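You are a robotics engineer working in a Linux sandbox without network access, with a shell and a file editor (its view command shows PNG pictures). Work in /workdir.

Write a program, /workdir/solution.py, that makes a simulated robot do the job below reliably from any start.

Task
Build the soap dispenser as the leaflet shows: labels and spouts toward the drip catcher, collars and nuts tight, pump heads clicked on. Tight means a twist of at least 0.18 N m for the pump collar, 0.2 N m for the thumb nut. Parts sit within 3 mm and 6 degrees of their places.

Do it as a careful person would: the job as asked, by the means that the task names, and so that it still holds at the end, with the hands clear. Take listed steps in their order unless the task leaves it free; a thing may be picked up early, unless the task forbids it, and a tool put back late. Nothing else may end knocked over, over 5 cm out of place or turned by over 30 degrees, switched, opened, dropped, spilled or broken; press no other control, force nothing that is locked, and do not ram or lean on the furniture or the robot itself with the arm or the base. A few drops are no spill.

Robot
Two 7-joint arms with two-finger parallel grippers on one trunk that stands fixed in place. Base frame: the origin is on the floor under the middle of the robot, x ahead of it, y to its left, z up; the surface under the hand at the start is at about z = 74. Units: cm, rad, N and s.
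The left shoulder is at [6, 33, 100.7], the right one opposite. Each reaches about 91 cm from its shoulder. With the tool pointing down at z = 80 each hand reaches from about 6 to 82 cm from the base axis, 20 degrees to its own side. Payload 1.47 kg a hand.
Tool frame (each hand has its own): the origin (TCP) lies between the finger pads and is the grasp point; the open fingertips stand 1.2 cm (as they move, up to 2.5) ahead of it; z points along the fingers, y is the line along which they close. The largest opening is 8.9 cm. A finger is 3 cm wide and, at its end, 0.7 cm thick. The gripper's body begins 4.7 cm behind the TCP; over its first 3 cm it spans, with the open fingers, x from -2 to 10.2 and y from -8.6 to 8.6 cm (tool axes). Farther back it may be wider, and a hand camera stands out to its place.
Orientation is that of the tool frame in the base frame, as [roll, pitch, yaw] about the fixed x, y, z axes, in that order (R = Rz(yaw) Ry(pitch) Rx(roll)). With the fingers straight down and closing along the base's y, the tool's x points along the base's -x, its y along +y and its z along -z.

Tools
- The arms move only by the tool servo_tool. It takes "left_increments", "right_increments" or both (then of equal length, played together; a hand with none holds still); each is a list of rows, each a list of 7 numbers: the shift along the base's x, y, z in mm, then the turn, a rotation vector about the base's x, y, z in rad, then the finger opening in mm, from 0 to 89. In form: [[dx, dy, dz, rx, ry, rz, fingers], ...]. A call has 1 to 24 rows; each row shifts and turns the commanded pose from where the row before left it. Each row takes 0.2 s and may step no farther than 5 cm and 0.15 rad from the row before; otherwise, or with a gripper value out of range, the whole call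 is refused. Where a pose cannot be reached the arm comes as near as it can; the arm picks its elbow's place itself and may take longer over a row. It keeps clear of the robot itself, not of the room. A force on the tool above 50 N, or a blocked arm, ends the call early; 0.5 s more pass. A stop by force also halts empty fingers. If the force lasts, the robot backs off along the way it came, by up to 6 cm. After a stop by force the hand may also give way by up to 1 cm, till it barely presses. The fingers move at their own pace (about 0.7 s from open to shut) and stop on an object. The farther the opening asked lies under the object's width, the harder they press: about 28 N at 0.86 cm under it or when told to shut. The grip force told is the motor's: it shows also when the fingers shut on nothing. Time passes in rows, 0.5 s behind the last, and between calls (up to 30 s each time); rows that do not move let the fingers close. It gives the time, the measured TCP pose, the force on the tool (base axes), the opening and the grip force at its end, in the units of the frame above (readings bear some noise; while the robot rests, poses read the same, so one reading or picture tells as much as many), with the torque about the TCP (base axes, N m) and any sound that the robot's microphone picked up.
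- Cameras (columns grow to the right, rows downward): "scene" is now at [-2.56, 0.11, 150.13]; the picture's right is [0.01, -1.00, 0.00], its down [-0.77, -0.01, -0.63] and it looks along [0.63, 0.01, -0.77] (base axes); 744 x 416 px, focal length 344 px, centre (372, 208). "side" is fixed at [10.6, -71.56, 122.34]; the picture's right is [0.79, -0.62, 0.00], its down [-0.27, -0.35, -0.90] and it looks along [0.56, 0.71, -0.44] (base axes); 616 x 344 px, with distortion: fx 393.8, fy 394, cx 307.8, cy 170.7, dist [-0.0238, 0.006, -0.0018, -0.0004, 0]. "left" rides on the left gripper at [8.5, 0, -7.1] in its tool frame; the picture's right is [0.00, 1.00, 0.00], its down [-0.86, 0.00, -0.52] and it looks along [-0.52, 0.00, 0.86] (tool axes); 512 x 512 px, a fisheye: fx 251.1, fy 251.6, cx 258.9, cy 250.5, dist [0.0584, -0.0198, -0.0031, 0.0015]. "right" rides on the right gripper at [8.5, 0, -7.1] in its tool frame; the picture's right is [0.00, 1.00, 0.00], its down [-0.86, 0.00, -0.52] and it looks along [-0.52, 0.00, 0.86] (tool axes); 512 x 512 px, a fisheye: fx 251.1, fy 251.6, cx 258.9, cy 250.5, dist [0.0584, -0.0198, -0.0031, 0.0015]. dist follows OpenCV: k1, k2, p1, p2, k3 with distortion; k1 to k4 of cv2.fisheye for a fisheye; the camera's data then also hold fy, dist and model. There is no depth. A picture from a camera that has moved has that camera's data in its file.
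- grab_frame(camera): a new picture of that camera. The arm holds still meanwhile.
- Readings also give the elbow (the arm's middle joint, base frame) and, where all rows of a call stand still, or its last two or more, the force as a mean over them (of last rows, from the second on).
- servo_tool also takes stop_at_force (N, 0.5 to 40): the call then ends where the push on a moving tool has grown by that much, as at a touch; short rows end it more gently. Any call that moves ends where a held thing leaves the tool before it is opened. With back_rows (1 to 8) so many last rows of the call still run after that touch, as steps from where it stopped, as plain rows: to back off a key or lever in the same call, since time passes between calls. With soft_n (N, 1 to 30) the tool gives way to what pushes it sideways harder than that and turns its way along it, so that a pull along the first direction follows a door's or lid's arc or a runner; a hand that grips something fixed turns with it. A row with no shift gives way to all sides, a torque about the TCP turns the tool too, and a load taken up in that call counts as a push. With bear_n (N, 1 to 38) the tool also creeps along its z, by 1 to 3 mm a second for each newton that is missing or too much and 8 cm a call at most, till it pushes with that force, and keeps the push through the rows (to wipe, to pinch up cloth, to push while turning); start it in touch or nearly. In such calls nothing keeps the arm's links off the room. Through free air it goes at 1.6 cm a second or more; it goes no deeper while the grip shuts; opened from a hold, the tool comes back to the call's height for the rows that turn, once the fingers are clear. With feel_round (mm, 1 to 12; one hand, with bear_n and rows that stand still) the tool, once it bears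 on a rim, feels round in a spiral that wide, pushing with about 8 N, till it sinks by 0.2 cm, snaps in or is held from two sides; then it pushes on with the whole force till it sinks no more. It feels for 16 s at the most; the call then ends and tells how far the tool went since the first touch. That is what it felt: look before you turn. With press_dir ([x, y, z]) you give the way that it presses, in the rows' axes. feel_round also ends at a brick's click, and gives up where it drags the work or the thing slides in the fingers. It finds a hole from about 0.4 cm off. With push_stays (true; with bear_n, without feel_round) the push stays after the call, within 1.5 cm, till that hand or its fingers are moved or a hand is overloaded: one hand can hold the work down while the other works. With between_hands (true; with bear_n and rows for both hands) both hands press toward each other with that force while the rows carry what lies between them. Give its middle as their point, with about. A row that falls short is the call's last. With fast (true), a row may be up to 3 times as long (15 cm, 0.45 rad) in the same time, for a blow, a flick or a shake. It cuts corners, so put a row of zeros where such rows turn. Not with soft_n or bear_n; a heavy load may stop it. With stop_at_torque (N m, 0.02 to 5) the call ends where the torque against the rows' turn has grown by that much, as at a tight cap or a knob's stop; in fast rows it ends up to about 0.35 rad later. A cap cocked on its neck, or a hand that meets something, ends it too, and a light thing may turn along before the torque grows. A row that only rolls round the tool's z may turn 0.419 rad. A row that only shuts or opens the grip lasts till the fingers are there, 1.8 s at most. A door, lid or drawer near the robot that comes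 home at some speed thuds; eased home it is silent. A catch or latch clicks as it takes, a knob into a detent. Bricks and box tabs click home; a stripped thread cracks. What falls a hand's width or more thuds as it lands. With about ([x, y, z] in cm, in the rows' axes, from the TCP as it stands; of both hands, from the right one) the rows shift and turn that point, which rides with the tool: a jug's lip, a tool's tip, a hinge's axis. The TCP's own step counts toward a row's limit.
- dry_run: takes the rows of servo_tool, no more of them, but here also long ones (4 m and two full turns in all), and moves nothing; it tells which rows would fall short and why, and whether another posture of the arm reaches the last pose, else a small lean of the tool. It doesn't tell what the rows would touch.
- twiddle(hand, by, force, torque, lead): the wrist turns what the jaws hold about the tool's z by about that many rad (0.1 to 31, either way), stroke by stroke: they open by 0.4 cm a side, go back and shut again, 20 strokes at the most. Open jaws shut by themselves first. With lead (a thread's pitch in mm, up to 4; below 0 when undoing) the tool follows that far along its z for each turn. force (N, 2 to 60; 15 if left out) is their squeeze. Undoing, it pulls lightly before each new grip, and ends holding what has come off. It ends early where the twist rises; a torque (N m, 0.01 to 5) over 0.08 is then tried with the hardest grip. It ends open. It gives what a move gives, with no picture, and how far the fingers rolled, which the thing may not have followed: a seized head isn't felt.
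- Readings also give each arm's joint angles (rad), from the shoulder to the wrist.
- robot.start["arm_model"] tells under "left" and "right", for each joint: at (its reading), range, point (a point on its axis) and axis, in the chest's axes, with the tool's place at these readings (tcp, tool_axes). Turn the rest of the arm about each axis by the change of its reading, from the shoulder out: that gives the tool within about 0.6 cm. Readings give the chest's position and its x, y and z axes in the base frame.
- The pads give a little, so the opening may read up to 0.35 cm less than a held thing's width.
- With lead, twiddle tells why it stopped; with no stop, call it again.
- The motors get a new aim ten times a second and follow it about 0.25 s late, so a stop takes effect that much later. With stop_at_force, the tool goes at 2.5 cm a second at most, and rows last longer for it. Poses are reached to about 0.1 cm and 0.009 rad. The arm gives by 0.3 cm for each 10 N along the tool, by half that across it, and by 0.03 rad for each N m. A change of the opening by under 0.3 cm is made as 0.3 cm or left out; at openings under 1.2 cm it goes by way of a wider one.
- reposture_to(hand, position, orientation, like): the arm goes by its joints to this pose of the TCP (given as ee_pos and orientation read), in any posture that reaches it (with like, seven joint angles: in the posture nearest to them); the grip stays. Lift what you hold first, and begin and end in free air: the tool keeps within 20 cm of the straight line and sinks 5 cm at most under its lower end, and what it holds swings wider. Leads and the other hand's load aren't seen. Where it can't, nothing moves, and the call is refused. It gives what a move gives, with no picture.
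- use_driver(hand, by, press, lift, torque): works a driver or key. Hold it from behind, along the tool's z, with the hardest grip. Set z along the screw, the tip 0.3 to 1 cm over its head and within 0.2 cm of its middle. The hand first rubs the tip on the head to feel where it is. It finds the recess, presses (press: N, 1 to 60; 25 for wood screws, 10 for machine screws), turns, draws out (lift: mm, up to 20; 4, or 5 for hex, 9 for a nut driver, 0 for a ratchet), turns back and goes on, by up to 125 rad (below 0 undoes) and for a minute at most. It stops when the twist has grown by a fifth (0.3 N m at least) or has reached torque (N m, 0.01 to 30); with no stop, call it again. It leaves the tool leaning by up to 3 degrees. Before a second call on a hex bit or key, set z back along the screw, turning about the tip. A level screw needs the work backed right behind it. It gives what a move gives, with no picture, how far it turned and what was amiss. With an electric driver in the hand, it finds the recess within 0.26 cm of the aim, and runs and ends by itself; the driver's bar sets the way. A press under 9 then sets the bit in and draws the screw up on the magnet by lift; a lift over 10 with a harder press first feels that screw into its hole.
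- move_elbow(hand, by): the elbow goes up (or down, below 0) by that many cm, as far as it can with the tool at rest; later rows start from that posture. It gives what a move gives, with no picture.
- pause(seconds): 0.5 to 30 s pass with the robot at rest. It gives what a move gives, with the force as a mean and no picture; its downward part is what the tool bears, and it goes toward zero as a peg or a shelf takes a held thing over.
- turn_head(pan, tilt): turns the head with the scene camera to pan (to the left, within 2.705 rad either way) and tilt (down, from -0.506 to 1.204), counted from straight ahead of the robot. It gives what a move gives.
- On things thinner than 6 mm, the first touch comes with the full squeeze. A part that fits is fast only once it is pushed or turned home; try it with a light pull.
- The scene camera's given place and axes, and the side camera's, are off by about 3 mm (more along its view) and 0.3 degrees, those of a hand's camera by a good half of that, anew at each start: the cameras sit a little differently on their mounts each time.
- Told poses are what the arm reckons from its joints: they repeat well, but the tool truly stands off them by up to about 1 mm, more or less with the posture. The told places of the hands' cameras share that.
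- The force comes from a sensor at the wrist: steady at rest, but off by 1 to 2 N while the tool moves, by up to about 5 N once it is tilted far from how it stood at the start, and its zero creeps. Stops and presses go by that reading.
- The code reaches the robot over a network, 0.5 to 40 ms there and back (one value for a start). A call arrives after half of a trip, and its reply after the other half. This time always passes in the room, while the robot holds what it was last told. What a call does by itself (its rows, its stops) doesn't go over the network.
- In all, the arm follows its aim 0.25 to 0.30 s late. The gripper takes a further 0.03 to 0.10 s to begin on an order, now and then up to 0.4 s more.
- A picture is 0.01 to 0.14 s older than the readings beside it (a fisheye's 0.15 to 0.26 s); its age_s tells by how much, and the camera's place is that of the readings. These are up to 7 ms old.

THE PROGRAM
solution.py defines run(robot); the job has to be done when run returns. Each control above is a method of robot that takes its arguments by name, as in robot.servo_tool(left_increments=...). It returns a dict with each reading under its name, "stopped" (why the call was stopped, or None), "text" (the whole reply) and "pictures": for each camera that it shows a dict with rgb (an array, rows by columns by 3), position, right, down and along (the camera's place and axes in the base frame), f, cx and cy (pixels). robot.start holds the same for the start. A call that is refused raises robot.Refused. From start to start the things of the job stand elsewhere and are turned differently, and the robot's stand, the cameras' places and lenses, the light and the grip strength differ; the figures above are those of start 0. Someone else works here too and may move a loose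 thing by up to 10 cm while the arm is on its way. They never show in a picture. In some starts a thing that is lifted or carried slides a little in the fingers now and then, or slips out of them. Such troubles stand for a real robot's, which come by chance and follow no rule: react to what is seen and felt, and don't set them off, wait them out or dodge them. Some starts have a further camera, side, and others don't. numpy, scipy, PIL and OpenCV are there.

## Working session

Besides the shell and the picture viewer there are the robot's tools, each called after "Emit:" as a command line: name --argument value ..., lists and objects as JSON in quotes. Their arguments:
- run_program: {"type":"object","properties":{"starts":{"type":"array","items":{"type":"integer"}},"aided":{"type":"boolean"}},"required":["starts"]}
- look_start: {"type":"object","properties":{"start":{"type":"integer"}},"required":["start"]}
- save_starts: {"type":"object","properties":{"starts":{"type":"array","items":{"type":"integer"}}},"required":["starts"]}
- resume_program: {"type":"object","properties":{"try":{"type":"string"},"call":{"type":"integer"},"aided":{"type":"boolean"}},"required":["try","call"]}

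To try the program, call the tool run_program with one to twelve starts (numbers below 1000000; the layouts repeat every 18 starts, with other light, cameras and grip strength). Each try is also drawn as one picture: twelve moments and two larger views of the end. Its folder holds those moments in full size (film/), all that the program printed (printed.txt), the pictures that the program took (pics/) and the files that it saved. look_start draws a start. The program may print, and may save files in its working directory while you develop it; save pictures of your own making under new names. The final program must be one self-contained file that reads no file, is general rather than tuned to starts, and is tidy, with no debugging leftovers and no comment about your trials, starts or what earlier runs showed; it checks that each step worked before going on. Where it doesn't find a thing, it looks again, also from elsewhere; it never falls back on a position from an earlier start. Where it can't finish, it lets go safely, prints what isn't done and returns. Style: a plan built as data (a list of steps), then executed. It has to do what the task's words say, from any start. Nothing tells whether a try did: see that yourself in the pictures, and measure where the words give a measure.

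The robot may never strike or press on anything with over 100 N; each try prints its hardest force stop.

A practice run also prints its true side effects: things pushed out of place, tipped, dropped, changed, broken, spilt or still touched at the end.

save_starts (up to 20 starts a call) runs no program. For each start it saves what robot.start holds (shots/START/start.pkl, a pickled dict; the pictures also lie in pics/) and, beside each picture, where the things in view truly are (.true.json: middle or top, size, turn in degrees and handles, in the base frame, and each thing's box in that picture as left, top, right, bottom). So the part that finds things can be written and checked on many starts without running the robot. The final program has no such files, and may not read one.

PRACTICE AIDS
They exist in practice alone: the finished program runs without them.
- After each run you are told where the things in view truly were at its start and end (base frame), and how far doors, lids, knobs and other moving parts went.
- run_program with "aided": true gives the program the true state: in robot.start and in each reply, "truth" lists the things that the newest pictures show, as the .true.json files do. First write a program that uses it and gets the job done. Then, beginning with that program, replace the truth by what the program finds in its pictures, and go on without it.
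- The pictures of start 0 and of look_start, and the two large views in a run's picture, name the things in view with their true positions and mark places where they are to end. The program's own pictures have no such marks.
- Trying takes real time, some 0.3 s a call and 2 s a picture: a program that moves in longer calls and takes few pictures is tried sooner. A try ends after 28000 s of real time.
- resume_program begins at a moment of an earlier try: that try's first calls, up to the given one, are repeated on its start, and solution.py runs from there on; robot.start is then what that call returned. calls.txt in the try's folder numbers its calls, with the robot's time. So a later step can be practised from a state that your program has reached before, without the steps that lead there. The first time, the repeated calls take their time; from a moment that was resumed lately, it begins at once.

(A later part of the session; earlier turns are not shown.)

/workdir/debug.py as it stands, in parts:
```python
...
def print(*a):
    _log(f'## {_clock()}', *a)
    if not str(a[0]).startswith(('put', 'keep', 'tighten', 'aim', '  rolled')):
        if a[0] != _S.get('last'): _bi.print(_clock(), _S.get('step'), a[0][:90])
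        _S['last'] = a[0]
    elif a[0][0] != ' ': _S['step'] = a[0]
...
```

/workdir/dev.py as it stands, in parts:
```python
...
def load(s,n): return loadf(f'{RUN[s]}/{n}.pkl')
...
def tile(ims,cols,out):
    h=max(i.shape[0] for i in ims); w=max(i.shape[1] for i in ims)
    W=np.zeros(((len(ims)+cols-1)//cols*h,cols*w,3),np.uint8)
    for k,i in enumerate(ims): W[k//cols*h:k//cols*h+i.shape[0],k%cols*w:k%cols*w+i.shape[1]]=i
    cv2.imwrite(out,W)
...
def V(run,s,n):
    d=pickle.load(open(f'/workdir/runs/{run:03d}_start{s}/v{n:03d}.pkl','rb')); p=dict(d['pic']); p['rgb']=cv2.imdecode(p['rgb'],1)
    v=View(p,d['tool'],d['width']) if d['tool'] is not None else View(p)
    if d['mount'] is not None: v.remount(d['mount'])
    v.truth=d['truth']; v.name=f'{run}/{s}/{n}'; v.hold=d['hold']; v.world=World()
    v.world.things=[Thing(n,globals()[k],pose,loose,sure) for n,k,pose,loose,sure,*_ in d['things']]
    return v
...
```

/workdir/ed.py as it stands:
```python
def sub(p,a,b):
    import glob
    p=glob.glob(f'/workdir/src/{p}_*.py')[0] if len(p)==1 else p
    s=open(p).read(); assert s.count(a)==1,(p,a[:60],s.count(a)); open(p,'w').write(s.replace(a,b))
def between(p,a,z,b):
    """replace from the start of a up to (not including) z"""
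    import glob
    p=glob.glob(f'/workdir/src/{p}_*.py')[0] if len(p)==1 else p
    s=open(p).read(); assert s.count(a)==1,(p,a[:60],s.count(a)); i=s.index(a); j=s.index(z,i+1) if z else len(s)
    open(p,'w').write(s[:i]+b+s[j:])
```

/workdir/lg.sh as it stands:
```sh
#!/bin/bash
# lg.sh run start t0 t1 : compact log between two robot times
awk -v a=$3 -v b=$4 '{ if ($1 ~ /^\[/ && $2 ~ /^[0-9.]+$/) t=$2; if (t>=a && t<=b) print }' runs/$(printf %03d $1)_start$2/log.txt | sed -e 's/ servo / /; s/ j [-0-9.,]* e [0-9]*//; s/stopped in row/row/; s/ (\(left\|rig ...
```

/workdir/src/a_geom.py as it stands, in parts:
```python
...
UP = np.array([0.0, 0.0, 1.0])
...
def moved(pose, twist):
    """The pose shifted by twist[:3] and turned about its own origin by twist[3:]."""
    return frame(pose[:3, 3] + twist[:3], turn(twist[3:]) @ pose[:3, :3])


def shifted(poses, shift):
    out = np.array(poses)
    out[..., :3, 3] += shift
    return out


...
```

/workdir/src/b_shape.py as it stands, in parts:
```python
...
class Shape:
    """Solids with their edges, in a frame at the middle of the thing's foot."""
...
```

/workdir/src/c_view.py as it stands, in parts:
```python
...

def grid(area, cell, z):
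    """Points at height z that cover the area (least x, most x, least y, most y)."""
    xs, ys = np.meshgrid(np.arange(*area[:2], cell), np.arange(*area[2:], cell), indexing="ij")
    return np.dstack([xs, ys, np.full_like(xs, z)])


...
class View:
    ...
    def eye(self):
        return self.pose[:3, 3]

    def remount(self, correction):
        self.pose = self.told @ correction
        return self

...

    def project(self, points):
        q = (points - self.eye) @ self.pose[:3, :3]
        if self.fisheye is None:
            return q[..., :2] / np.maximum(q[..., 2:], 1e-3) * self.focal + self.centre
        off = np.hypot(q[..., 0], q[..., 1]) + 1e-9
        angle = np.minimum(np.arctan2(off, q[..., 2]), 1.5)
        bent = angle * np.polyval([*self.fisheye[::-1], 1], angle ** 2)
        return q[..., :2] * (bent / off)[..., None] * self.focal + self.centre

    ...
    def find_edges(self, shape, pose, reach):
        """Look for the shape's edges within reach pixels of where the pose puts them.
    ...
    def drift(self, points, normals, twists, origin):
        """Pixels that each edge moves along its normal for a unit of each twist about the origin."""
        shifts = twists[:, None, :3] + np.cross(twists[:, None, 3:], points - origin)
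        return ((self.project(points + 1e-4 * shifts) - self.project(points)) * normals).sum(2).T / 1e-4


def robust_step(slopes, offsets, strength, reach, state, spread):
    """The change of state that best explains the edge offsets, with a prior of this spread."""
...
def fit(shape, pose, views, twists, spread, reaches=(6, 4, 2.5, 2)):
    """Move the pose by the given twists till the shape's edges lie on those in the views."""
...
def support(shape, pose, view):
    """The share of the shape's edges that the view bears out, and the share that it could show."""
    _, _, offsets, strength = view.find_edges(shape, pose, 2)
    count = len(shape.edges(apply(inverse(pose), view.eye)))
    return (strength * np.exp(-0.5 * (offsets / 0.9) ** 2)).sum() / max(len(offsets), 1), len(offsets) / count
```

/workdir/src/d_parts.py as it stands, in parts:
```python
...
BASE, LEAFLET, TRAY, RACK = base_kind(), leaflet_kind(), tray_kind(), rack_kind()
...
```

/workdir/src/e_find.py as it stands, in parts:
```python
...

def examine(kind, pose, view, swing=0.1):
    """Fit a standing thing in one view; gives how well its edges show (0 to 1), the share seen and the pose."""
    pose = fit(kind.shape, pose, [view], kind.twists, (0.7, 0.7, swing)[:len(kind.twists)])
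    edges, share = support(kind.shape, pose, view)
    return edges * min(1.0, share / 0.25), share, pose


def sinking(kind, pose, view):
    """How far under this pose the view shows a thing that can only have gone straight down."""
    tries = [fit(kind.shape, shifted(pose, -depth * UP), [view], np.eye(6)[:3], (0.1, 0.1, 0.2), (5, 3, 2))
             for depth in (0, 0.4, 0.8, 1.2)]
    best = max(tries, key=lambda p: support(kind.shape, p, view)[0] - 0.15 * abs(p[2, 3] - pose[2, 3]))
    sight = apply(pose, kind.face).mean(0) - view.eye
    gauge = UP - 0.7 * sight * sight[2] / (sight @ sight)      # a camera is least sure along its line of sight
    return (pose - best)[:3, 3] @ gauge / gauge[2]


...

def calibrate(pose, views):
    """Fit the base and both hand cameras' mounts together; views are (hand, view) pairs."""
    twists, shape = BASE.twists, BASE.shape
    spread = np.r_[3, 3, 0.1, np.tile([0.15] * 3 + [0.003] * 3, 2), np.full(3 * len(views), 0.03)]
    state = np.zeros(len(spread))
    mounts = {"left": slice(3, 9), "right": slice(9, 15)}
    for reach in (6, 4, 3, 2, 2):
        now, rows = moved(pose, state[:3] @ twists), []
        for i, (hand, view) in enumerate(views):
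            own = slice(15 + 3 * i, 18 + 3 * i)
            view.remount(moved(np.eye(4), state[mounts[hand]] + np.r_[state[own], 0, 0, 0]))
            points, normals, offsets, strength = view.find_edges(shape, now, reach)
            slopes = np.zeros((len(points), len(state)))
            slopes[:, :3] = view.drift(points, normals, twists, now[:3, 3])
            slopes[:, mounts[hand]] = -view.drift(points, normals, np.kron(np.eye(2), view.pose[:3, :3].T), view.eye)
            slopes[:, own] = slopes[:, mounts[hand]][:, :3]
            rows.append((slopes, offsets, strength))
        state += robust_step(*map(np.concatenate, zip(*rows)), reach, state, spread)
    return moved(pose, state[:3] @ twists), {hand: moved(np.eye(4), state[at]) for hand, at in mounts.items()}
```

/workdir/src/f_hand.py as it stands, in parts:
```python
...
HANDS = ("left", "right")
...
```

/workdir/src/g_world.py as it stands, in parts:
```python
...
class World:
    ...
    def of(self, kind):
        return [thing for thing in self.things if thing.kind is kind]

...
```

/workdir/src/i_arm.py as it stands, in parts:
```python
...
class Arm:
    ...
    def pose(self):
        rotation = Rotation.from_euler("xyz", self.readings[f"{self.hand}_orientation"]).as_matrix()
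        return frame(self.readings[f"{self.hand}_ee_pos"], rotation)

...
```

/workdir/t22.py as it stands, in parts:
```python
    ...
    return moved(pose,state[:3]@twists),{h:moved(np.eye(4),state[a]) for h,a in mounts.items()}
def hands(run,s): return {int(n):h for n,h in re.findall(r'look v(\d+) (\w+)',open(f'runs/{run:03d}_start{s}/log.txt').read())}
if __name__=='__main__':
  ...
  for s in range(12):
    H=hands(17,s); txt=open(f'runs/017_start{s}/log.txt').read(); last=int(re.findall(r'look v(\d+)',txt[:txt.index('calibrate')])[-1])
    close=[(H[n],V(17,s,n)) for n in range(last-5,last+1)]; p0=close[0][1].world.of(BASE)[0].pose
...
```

```bash
cd /workdir && grep -h -B1 "held drip" runs/017_start*/log.txt | cut -c1-170 | head -50; ./lg.sh 17 9 110 150
```

```text
   sinking CATCHER 0.30
   held drip catcher SLID (63.77,4.03,77.92 y-0.2 t0.1) TRUE [63.7, 4.1] z[78.0, 79.9] y0.0 t5
--
   sinking CATCHER 0.28
   held drip catcher SLID (58.90,-5.97,77.89 y0.2 t0.3) TRUE [58.8, -6.0] z[77.9, 79.9] y-180.0 t4
--
   sinking CATCHER 0.29
   held drip catcher SLID (59.04,9.04,77.94 y-0.2 t0.3) TRUE [59.0, 9.1] z[78.0, 79.9] y0.0 t5
--
   sinking CATCHER 0.06
   held drip catcher  (59.08,13.96,78.26 y-0.1 t0.1) TRUE [58.9, 14.1] z[78.0, 80.0] y0.0 t5
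--
   sinking CATCHER 0.17
   held drip catcher  (59.17,10.05,76.09 y-0.1 t0.1) TRUE [59.0, 10.2] z[75.8, 77.8] y0.0 t5
--
   sinking CATCHER 0.11
   held drip catcher  (59.02,13.92,78.20 y-0.1 t0.1) TRUE [58.8, 14.1] z[77.9, 80.0] y0.0 t5
--
   sinking CATCHER 0.08
   held drip catcher  (59.18,10.03,76.07 y-0.1 t0.1) TRUE [59.0, 10.2] z[75.8, 77.8] y0.0 t5
--
   sinking CATCHER 0.11
   held drip catcher  (59.02,14.02,78.16 y-0.1 t0.1) TRUE [58.8, 14.2] z[77.9, 79.9] y0.0 t5
--
   sinking CATCHER 0.09
   held drip catcher  (59.09,9.98,76.03 y-0.2 t0.1) TRUE [58.9, 10.1] z[75.8, 77.8] y0.0 t5
--
   sinking CATCHER 0.06
   held drip catcher  (50.40,38.51,81.02 y129.3 t0.4) TRUE [50.2, 38.1] z[80.7, 82.8] y129.0 t5
--
   sinking CATCHER 0.04
   held drip catcher  (58.97,14.06,78.16 y-0.1 t0.1) TRUE [58.8, 14.2] z[78.0, 79.9] y0.0 t5
--
   sinking CATCHER 0.31
   held drip catcher SLID (58.83,3.99,77.92 y-0.2 t0.1) TRUE [58.8, 4.1] z[78.0, 79.9] y0.0 t4
--
   sinking CATCHER 0.11
   held drip catcher  (58.93,1.04,78.20 y179.4 t0.2) TRUE [58.8, 1.1] z[77.9, 79.9] y-180.0 t5
--
   sinking CATCHER 0.34
   held drip catcher SLID (58.81,-1.07,77.84 y-0.1 t0.1) TRUE [58.7, -1.1] z[77.9, 79.9] y-180.0 t5
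--
   sinking CATCHER 0.09
   held drip catcher  (58.78,6.06,78.17 y0.2 t0.3) TRUE [58.8, 6.0] z[78.0, 79.9] y-180.0 t5
--
   sinking CATCHER 0.13
   held drip catcher  (58.82,-5.95,78.19 y0.1 t0.4) TRUE [58.8, -5.9] z[77.9, 79.9] y0.0 t5
--
   sinking CATCHER 0.31
   held drip catcher SLID (63.96,-0.94,77.92 y0.1 t0.2) TRUE [63.9, -1.1] z[77.9, 79.9] y0.0 t5
[35] 113.6 r n24  p 43.31,13.22,84.24 a 13.7,-0,0 F 0.1,0.2,-0.1 w 2.48
[36] 114.8 r n3  p 43.29,13.2,84.24 a 13.7,-0,0.1 F 0.3,0.1,-0.5 w 2.48
  look v014 right
   pin drip catcher True m0.89 s0.86 (43.81,11.53,74.00 y103.6 t0.0) TRUE [43.9, 11.4] z[74.0, 75.6] y-76.0 t0
[38] 116.4 r n5  p 43.3,13.33,83.2 a 13.7,-0,0.1 F 0.2,0,-0.3 w 2.48
[39] 120.3 r n17 stop=6 p 43.36,13.3,77.2 a 13.7,-0,0 F 0.3,-0.1,-0.4 w 2.48
   lower over -0.05 goal [43.37 13.34 77.25]
  look v015 right
   pin drip catcher True m0.68 s0.85 (43.84,11.52,74.00 y103.7 t0.0) TRUE [43.9, 11.4] z[74.0, 75.6] y-76.0 t0
[41] 121.8 r n3  p 43.38,13.31,77.31 a 13.7,0,-0.1 F 0.4,-0.1,1.8 w 0.31
  look v016 right
   pin drip catcher True m0.68 s0.56 (43.82,11.54,74.00 y103.7 t0.0) TRUE [43.9, 11.5] z[74.0, 75.7] y-76.0 t1
[43] 124.2 r n9  p 43.34,13.31,84.24 a 13.7,-0,0.1 F 0.3,0.2,-0.8 w 0.27
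[44] 128.4 r n18  p 61.89,-4,81.53 a 89.7,0.1,-0.2 F 0.1,0.2,-0.9 w 0.27
  look v017 right
   sinking CATCHER 0.26
   held drip catcher SLID (63.72,-3.99,77.96 y179.7 t0.2) TRUE [63.7, -4.1] z[78.0, 79.9] y0.0 t5
[46] 132.7 r n18  p 62.12,0.26,81.78 a 90.1,0.2,-0.1 F 0.1,-0.1,-0.7 w 0.27
[47] 136.7 r n18 stop=5 p 62.16,0.31,78.55 a 90.1,0.2,-0.5 F 0.3,-0.2,0.8 w 0.31 row 17: TOUCH
   lower over -0.22 goal [62.08  0.24 78.77]
[48] 138.1 r n3  p 62.07,0.22,78.45 a 90.1,0.2,-0 F 0.2,0.1,-0.3 w 2.48
[49] 140.6 r n10  p 62.03,0.18,85.48 a 90.1,0.1,-0 F 0,0.1,-0.4 w 2.48
  look v018 right
   confirm drip catcher m0.94 s0.70 (63.81,0.04,75.20 y179.9 t0.0) -> (63.99,0.40,75.20 y179.9 t0.0) TRUE [64.0, 0.2] z[75.2, 76.8] y0.0 t0
   base m0.86 s0.79 (69.95,0.26,74.00 y-0.1 t0.0)
## 140.6 put the shampoo bottle in place
   plan shampoo 0.0s 0.3 l True (69.92,7.03,75.20 y-0.1 t0.0) [8. 8. 0.] -70
[51] 146.2 r n24  p 41.97,-45.95,106 a 0.3,15,0.2 F -0.2,0.2,-0.5 w 2.48
[52] 147.3 r n3  p 41.97,-45.93,106 a -0.2,14.9,0.1 F 0.1,0.2,-0.3 w 2.48
```

```bash
cd /workdir && grep -n "lock bar" runs/017_start8/log.txt | head -8 | cut -c1-150; awk '/put the lock bar/{f=1} f' runs/017_start8/log.txt | sed -e 's/ servo / /; s/ j [-0-9.,]* e [0-9]*//' | cut -c1-150 | head -75
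```

```text
40:   discover lock bar True 5.4s (59.93,50.95,74.00 y167.6 t0.0)
52:## 79.8 keep the lock bar in reach
53:   plan lock bar 0.1s 1.2 l True (65.07,10.00,84.55 y-179.9 t0.0) [-102.   -0.    0.] -90
485:## 825.3 put the lock bar in place
486:   plan lock bar 0.1s 1.2 l True (65.07,10.00,84.55 y-179.9 t0.0) [-102.   -0.    0.] -90
489:   pin lock bar True m0.92 s1.00 (60.00,51.18,74.00 y167.6 t0.0) TRUE [60.0, 50.9] z[74.0, 74.9] y-13.0 t0
494:   pin lock bar True m0.88 s0.79 (59.98,51.21,74.00 y167.7 t0.0) TRUE [60.0, 50.9] z[74.0, 74.9] y-13.0 t0
497:   pin lock bar True m0.88 s0.74 (59.96,51.23,74.00 y167.7 t0.0) TRUE [59.9, 50.9] z[74.0, 74.9] y-13.0 t0
## 825.3 put the lock bar in place
   plan lock bar 0.1s 1.2 l True (65.07,10.00,84.55 y-179.9 t0.0) [-102.   -0.    0.] -90
[286] 831.1 l n24  p 59.87,50.94,83.42 a -102.2,0,0.1 F 0.1,0.4,0.3 w 6.31
[287] look v094 left
   pin lock bar True m0.92 s1.00 (60.00,51.18,74.00 y167.6 t0.0) TRUE [60.0, 50.9] z[74.0, 74.9] y-13.0 t0
[288] 832.8 l n5  p 59.98,51.19,82.39 a -102.2,0,0.1 F 0.1,0.9,0.2 w 6.31
[289] 836.8 l n17 stop=6 p 60.01,51.15,76.45 a -102.3,0,0.1 F 0.2,0.6,0.3 w 6.31
   lower over 0.04 goal [60.   51.18 76.41]
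[290] look v095 left
   pin lock bar True m0.88 s0.79 (59.98,51.21,74.00 y167.7 t0.0) TRUE [60.0, 50.9] z[74.0, 74.9] y-13.0 t0
[291] 838.2 l n3  p 60.01,51.15,76.46 a -102.3,0,0.1 F 0.3,0.5,0.2 w 4.99
[292] look v096 left
   pin lock bar True m0.88 s0.74 (59.96,51.23,74.00 y167.7 t0.0) TRUE [59.9, 50.9] z[74.0, 74.9] y-13.0 t0
[293] 840.7 l n9  p 60,51.15,83.41 a -102.3,0,0.1 F 0.1,0.7,-2.1 w 4.99
[294] 846.2 l n24  p 65.01,12.94,94 a -89.9,0,-0.1 F 0.2,0.4,-2.1 w 4.99
[295] 847.4 l n3  p 65.04,12.96,94.09 a -89.9,0,-0.1 F 0.3,0.5,-2 w 4.99
[296] look v097 left
   sinking BAR 0.07
   held lock bar  (64.96,13.03,91.63 y-179.9 t0.2) TRUE [64.9, 12.7] z[91.6, 92.5] y0.0 t0
[297] 850.0 l n9  p 65.2,9.95,94 a -89.9,0,-0.1 F 0.4,0.7,-2 w 4.99
[298] 852.9 l n24 stop=5 p 65.24,9.93,89.18 a -89.9,0.1,-0.1 F 0,0.5,-2.1 w 4.99 stopped in row 12 (left hand): TOUCH
   lower over 2.17 goal [65.22  9.93 87.01]
[299] 854.7 l n6  p 65.26,9.96,94 a -89.9,0,-0.1 F -0.1,0.6,-2 w 4.99
[300] 857.5 l n11  p 65.08,12.95,93.98 a -89.9,-0,0.4 F 0.1,0.5,-1.8 w 4.99
[301] look v098 left
   sinking BAR 0.01
   held lock bar  (65.03,13.02,91.52 y-179.9 t0.3) TRUE [65.0, 12.7] z[91.5, 92.5] y0.0 t0
[302] 860.1 l n9  p 65.15,9.89,94.01 a -89.9,-0,0.4 F 0.3,0.6,-2.1 w 4.99
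[303] 863.1 l n24 stop=5 p 65.21,9.88,89.17 a -89.9,0,-0.1 F 0,0.7,-1.8 w 4.99 stopped in row 12 (left hand): TOUCH
   lower over 2.16 goal [65.2   9.93 87.01]
[304] 864.9 l n6  p 65.18,9.94,94.02 a -89.9,-0,0 F 0.2,0.5,-2.1 w 4.99
[305] 867.3 l n9  p 65.09,12.94,94 a -89.9,0,-0.1 F 0,0.4,-2.3 w 4.99
[306] look v099 left
   sinking BAR 0.01
   held lock bar  (65.01,13.01,91.54 y-179.9 t0.2) TRUE [65.0, 12.7] z[91.5, 92.5] y0.0 t0
[307] 869.9 l n9  p 65.15,9.99,94.04 a -89.9,0,0.5 F 0.2,0.3,-2 w 4.99
[308] 872.9 l n24 stop=5 p 65.13,9.91,89.19 a -89.9,0,0.4 F 0.2,0.7,-2.1 w 4.99 stopped in row 12 (left hand): TOUCH
   lower over 2.18 goal [65.22  9.93 87.01]
[309] 874.7 l n6  p 65.19,10.02,94.01 a -89.9,-0.1,0.1 F 0.1,0.4,-2.2 w 4.99
## 874.7   again: the lock bar doesn't go down to its seat
[310] 875.7 l n2 stop=8 p 65.16,9.98,94.51 a -89.8,-0.1,-0 F 0.1,0.4,-2 w 4.99
[311] 881.1 l n24  p 60.7,54.02,83.49 a -101.9,0.1,0.1 F 0.2,0.7,-2.2 w 4.99
[312] 881.9 l n1  p 60.69,54.02,83.49 a -101.9,0.1,0.1 F 0.3,0.5,-2 w 4.99
[313] look v100 left
   sinking BAR 0.00
   held lock bar  (60.64,54.10,81.03 y168.1 t0.1) TRUE [60.6, 53.8] z[81.0, 82.0] y-12.0 t0
[314] 884.1 l n8  p 60.04,51.19,83.47 a -102.4,0.1,0.1 F 0.1,0.4,-2 w 4.99
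[315] 889.3 l n24 stop=5 p 60.07,51.21,76.45 a -102.4,0,0.1 F -0.2,0.1,-1.2 w 4.99 stopped in row 23 (left hand): TOUCH
   lower over -0.01 goal [60.01 51.15 76.46]
[316] 890.7 l n3  p 60.07,51.21,76.45 a -102.4,0,0.1 F 0.2,0.3,0.2 w 6.24
[317] 893.2 l n10  p 60.03,51.12,83.41 a -102.4,0,0.1 F 0.4,0.7,-0.1 w 6.24
[318] look v101 left
   confirm lock bar m0.92 s1.00 (59.96,51.23,74.00 y167.7 t0.0) -> (60.01,51.25,74.00 y167.6 t0.0) TRUE [60.0, 50.9] z[74.0, 74.9] y-13.0 t0
   base m0.00 s0.00 (65.07,10.00,74.00 y0.1 t0.0)
   plan lock bar 0.1s 1.2 l True (65.07,10.00,84.55 y-179.9 t0.0) [-102.   -0.    0.] -90
[319] 895.7 l n8  p 60.01,51.22,83.42 a -102.4,0,0.1 F 0.5,0.4,0.2 w 6.24
[320] look v102 left
   pin lock bar True m0.92 s1.00 (60.01,51.23,74.00 y167.6 t0.0) TRUE [60.0, 50.9] z[74.0, 74.9] y-13.0 t0
[321] 897.4 l n5  p 60.03,51.21,82.37 a -102.4,0,0.1 F 0.4,0.6,0.1 w 6.24
[322] 901.4 l n17 stop=6 p 60.04,51.24,76.45 a -102.4,0,0.1 F 0.1,0.6,0 w 6.24
   lower over 0.04 goal [60.01 51.23 76.41]
[323] look v103 left
   pin lock bar True m0.87 s0.77 (60.09,51.26,74.00 y167.7 t0.0) TRUE [60.0, 50.9] z[74.0, 74.9] y-13.0 t0
[324] 902.8 l n3  p 60.02,51.24,76.45 a -102.4,0,0.1 F -0.3,1.2,1.1 w 4.99
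[325] look v104 left
   pin lock bar True m0.87 s0.74 (59.97,51.27,74.00 y167.7 t0.0) TRUE [59.9, 51.0] z[74.0, 74.9] y-13.0 t0
[326] 905.3 l n9  p 60,51.25,83.41 a -102.4,0,0.1 F -0.1,0.4,-2.4 w 4.99
[327] 910.8 l n24  p 65.02,12.98,94 a -90.2,-0.1,-0.2 F 0.4,0.6,-2 w 4.99
[328] 912.0 l n3  p 65.06,13.03,93.99 a -90.2,-0.1,-0.1 F 0.3,0.5,-1.8 w 4.99
[329] look v105 left
   sinking BAR 0.03
   held lock bar  (64.99,13.05,91.54 y179.9 t0.2) TRUE [65.0, 12.8] z[91.5, 92.5] y0.0 t0
[330] 914.6 l n9  p 65.2,9.95,94.02 a -90.2,-0.1,-0.1 F 0.1,0.6,-2.2 w 4.99
[331] 917.6 l n24 stop=5 p 65.25,9.95,89.21 a -89.8,-0,-0.1 F 0.1,0.5,-2.1 w 4.99 stopped in row 12 (left hand): TOUCH
   lower over 2.21 goal [65.2   9.98 87.  ]
```

```bash
cd /workdir && cp -r src src_017 && python - <<'E'
import pickle
s=pickle.load(open('shots/0/start.pkl','rb'))
for j in s['arm_model']['left']['joints'] if 'joints' in s['arm_model']['left'] else s['arm_model']['left']: print(j)
E
cat > e1.py <<'E'
from ed import *
# ---- finger outline calibration
sub('c','''def grid(area, cell, z):''','''def finger_outline():
    """The straight edges of the wide open fingers that their own camera sees against the room."""
    lines = (((-1.0, 4.44, 1.095), (1.0, 4.44, 1.095), 6), ((-1.395, 4.44, -1.8), (-1.395, 4.44, 0.6), 6),
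             ((1.45, 4.75, 1.2), (1.45, 5.0, 1.2), 2), ((1.45, 5.274, 0.9), (1.45, 5.274, -0.1), 3),
             ((1.45, 5.361, -0.8), (1.45, 5.361, -2.1), 4))
    rows = np.array([(*point, *np.sign(np.subtract(end, start)), 1)
                     for start, end, count in lines for point in np.linspace(start, end, count)])
    return Shape((), (rows, rows * (1, -1, 1, 1, -1, 1, -1)), opaque=False)


def grid(area, cell, z):''')
sub('c','''    def project(self, points):''','''    def unmasked(self):
        twin = copy.copy(self)
        twin.clear = np.ones_like(self.clear)
        return twin

    def project(self, points):''')
between('e','def calibrate(pose, views):',None,'''def calibrate(pose, views):
    """Fit the base and the hands' camera mounts to the base's and the fingers' edges in (hand, view) pairs."""
    spread = np.r_[3, 3, 0.1, np.tile([0.1, 0.1, 0.2] + [0.003] * 3, 2), np.full(3 * len(views), 0.06)]
    state, fingers = np.zeros(len(spread)), finger_outline()
    mounts = {"left": slice(3, 9), "right": slice(9, 15)}
    for reach in (10, 6, 4, 3, 2, 2):
        base, rows = moved(pose, state[:3] @ BASE.twists), []
        for i, (hand, view) in enumerate(views):
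            mount, arm_error = mounts[hand], slice(15 + 3 * i, 18 + 3 * i)
            axes = np.kron(np.eye(2), view.remount(moved(np.eye(4), state[mount])).pose[:3, :3].T)
            own = view.unmasked().find_edges(fingers, view.tool, reach)
            room = view.find_edges(BASE.shape, shifted(base, state[arm_error]), reach)
            for edges in (own, room) if reach < 10 else (own,):
                slopes = np.zeros((len(edges[0]), len(state)))
                slopes[:, mount] = -view.drift(*edges[:2], axes, view.eye)
                if edges is room:
                    slopes[:, :3] = view.drift(*edges[:2], BASE.twists, base[:3, 3])
                    slopes[:, arm_error] = view.drift(*edges[:2], np.eye(6)[:3], base[:3, 3])
                rows.append((slopes, *edges[2:]))
        state += robust_step(*map(np.concatenate, zip(*rows)), reach, state, spread)
    return (moved(pose, state[:3] @ BASE.twists),
            {hand: moved(np.eye(4), state[mount]) for hand, mount in mounts.items()})
''')
between('e','def examine(kind, pose, view, swing=0.1):','def sinking','''def examine(kind, pose, view, swing=0.1):
    """Fit a resting thing in one view; gives how well its edges show (0 to 1), the share seen and the pose."""
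    twists = np.vstack([np.eye(6)[2], kind.twists])
    fitted = fit(kind.shape, pose, [view], twists, (0.08, 0.7, 0.7, swing)[:len(twists)])
    edges, share = support(kind.shape, fitted, view)
    return edges * min(1.0, share / 0.25), share, shifted(fitted, (pose - fitted)[2, 3] * UP)


''')
E
python e1.py && python - <<'E'
from t22 import *
import re
for s in (8,11):
    H=hands(17,s); txt=open(f'runs/017_start{s}/log.txt').read(); last=int(re.findall(r'look v(\d+)',txt[:txt.index('calibrate')])[-1])
    close=[(H[n],V(17,s,n)) for n in range(last-5,last+1)]; p0=close[0][1].world.of(BASE)[0].pose
    for f in (calibrate,cal2):
        p,m=f(p0,close); print(p[:2,3],[m[h][:3,3] for h in HANDS])
E
```

```text
at
range
point
axis
slides
tcp
tool_axes
[65.101 10.055] [array([ 0.015, -0.042, -0.605]), array([ 0.119,  0.09 , -0.378])]
[65.101 10.055] [array([ 0.016, -0.042, -0.606]), array([ 0.119,  0.091, -0.377])]
[65.134 10.077] [array([0.097, 0.044, 0.246]), array([-0.01 ,  0.022,  0.175])]
[65.134 10.076] [array([0.098, 0.043, 0.245]), array([-0.01 ,  0.022,  0.176])]
```

```bash
cd /workdir && python - <<'E'
import pickle
s=pickle.load(open('shots/0/start.pkl','rb'))
for k,v in s['arm_model']['left'].items(): print(k,v)
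E
grep -h reposture runs/018_start0/printed.txt | head -3; grep -h "twidd" runs/017_start1/log.txt | cut -c1-260 | head -12
```

```text
at [0.69464, -0.23335, -0.02915, 2.00311, -0.00663, 1.37113, -2.47331]
range [[-3.05433, 3.05433], [-2.02458, 2.05949], [-3.05433, 3.05433], [-0.05236, 3.15905], [-3.05433, 3.05433], [-1.65806, 3.10669], [-3.05433, 3.05433]]
point [[6.0, 33.0, 0.0], [6.0, 33.0, 0.0], [0.79, 37.34, 28.51], [4.82, 34.19, 29.72], [32.42, 12.49, 30.54], [32.42, 12.49, 30.54], [38.39, 7.78, 20.85]]
axis [[0.0, 0.0, -1.0], [0.6401, 0.7683, 0.0], [0.1777, -0.148, -0.9729], [0.618, 0.7861, -0.0067], [-0.7698, 0.6069, 0.1977], [0.6191, 0.7853, -0.0003], [-0.0004, 0.0006, 1.0]]
slides [False, False, False, False, False, False, False]
tcp [38.39, 7.77, 5.87]
tool_axes [[-1.0, -0.0008, -0.0004], [-0.0008, 1.0, -0.0006], [0.0004, -0.0006, -1.0]]
[210] 536.1 r twidd n0 by=15 lead=3 torq=0.25 p 65.01,-2.91,87.72 a 11.6,-0.4,-0.3 F 0,-0.2,-0.2 w 4.88 j -0.1,1.2,0.3 e 118 fingers rolled: 12.601 strokes: 7 stopped: the twist at the wrist rose to the torque asked for
[235] 642.9 r twidd n0 by=15 lead=3 torq=0.25 p 65.02,-9.9,87.85 a -6.4,0.3,-0.6 F 0,0.2,-0.1 w 4.92 j -0,1.1,0.5 e 121 fingers rolled: 12.671 strokes: 7 stopped: the twist at the wrist rose to the torque asked for
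[260] 747.8 r twidd n0 by=15 lead=3 torq=0.25 p 65.02,-16.9,87.8 a -17,-0.4,0 F -0.2,-0.1,-0.1 w 4.97 j 0,1.1,0.6 e 123 fingers rolled: 12.811 strokes: 7 stopped: the twist at the wrist rose to the torque asked for
[305] 890.2 r twidd n0 by=15 lead=1 torq=0.28 p 65.01,-22.43,88.52 a -129.3,-0.2,-0.7 F -0.1,0.2,0.3 w 3.8 j 0.2,1.1,2.3 e 124 fingers rolled: 14.992 strokes: 6
[307] 950.9 r twidd n0 by=15 lead=1 torq=0.28 p 65.01,-22.41,88.32 a -89,0.4,-0.9 F 0,-0.2,0.5 w 3.8 j 0.1,1.1,1.7 e 123 fingers rolled: 14.992 strokes: 6
[309] 997.3 r twidd n0 by=15 lead=1 torq=0.28 p 64.99,-22.44,88.17 a -14.8,0,-0.1 F -0.1,0.1,0.6 w 3.8 j -0,1,0.4 e 124 fingers rolled: 7.714 strokes: 5 stopped: the twist at the wrist rose to the torque asked for
[332] 1092.1 r twidd n0 by=15 lead=1 torq=0.28 p 65,2.6,88.44 a -108.8,-0,-0.6 F -0.1,0.2,0.1 w 4.0 j 0.2,1.3,2.4 e 114 fingers rolled: 14.992 strokes: 6
[334] 1154.0 r twidd n0 by=15 lead=1 torq=0.28 p 64.99,2.61,88.29 a -68.5,0.2,-1 F 0.1,0.1,0.1 w 3.8 j 0.1,1.3,1.7 e 114 fingers rolled: 14.992 strokes: 6
[336] 1200.3 r twidd n0 by=15 lead=1 torq=0.28 p 64.97,2.59,88.15 a -12.4,-0.2,-0.3 F -0.5,0.2,0.2 w 3.8 j -0,1.3,0.8 e 115 fingers rolled: 7.941 strokes: 5 stopped: the twist at the wrist rose to the torque asked for
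```

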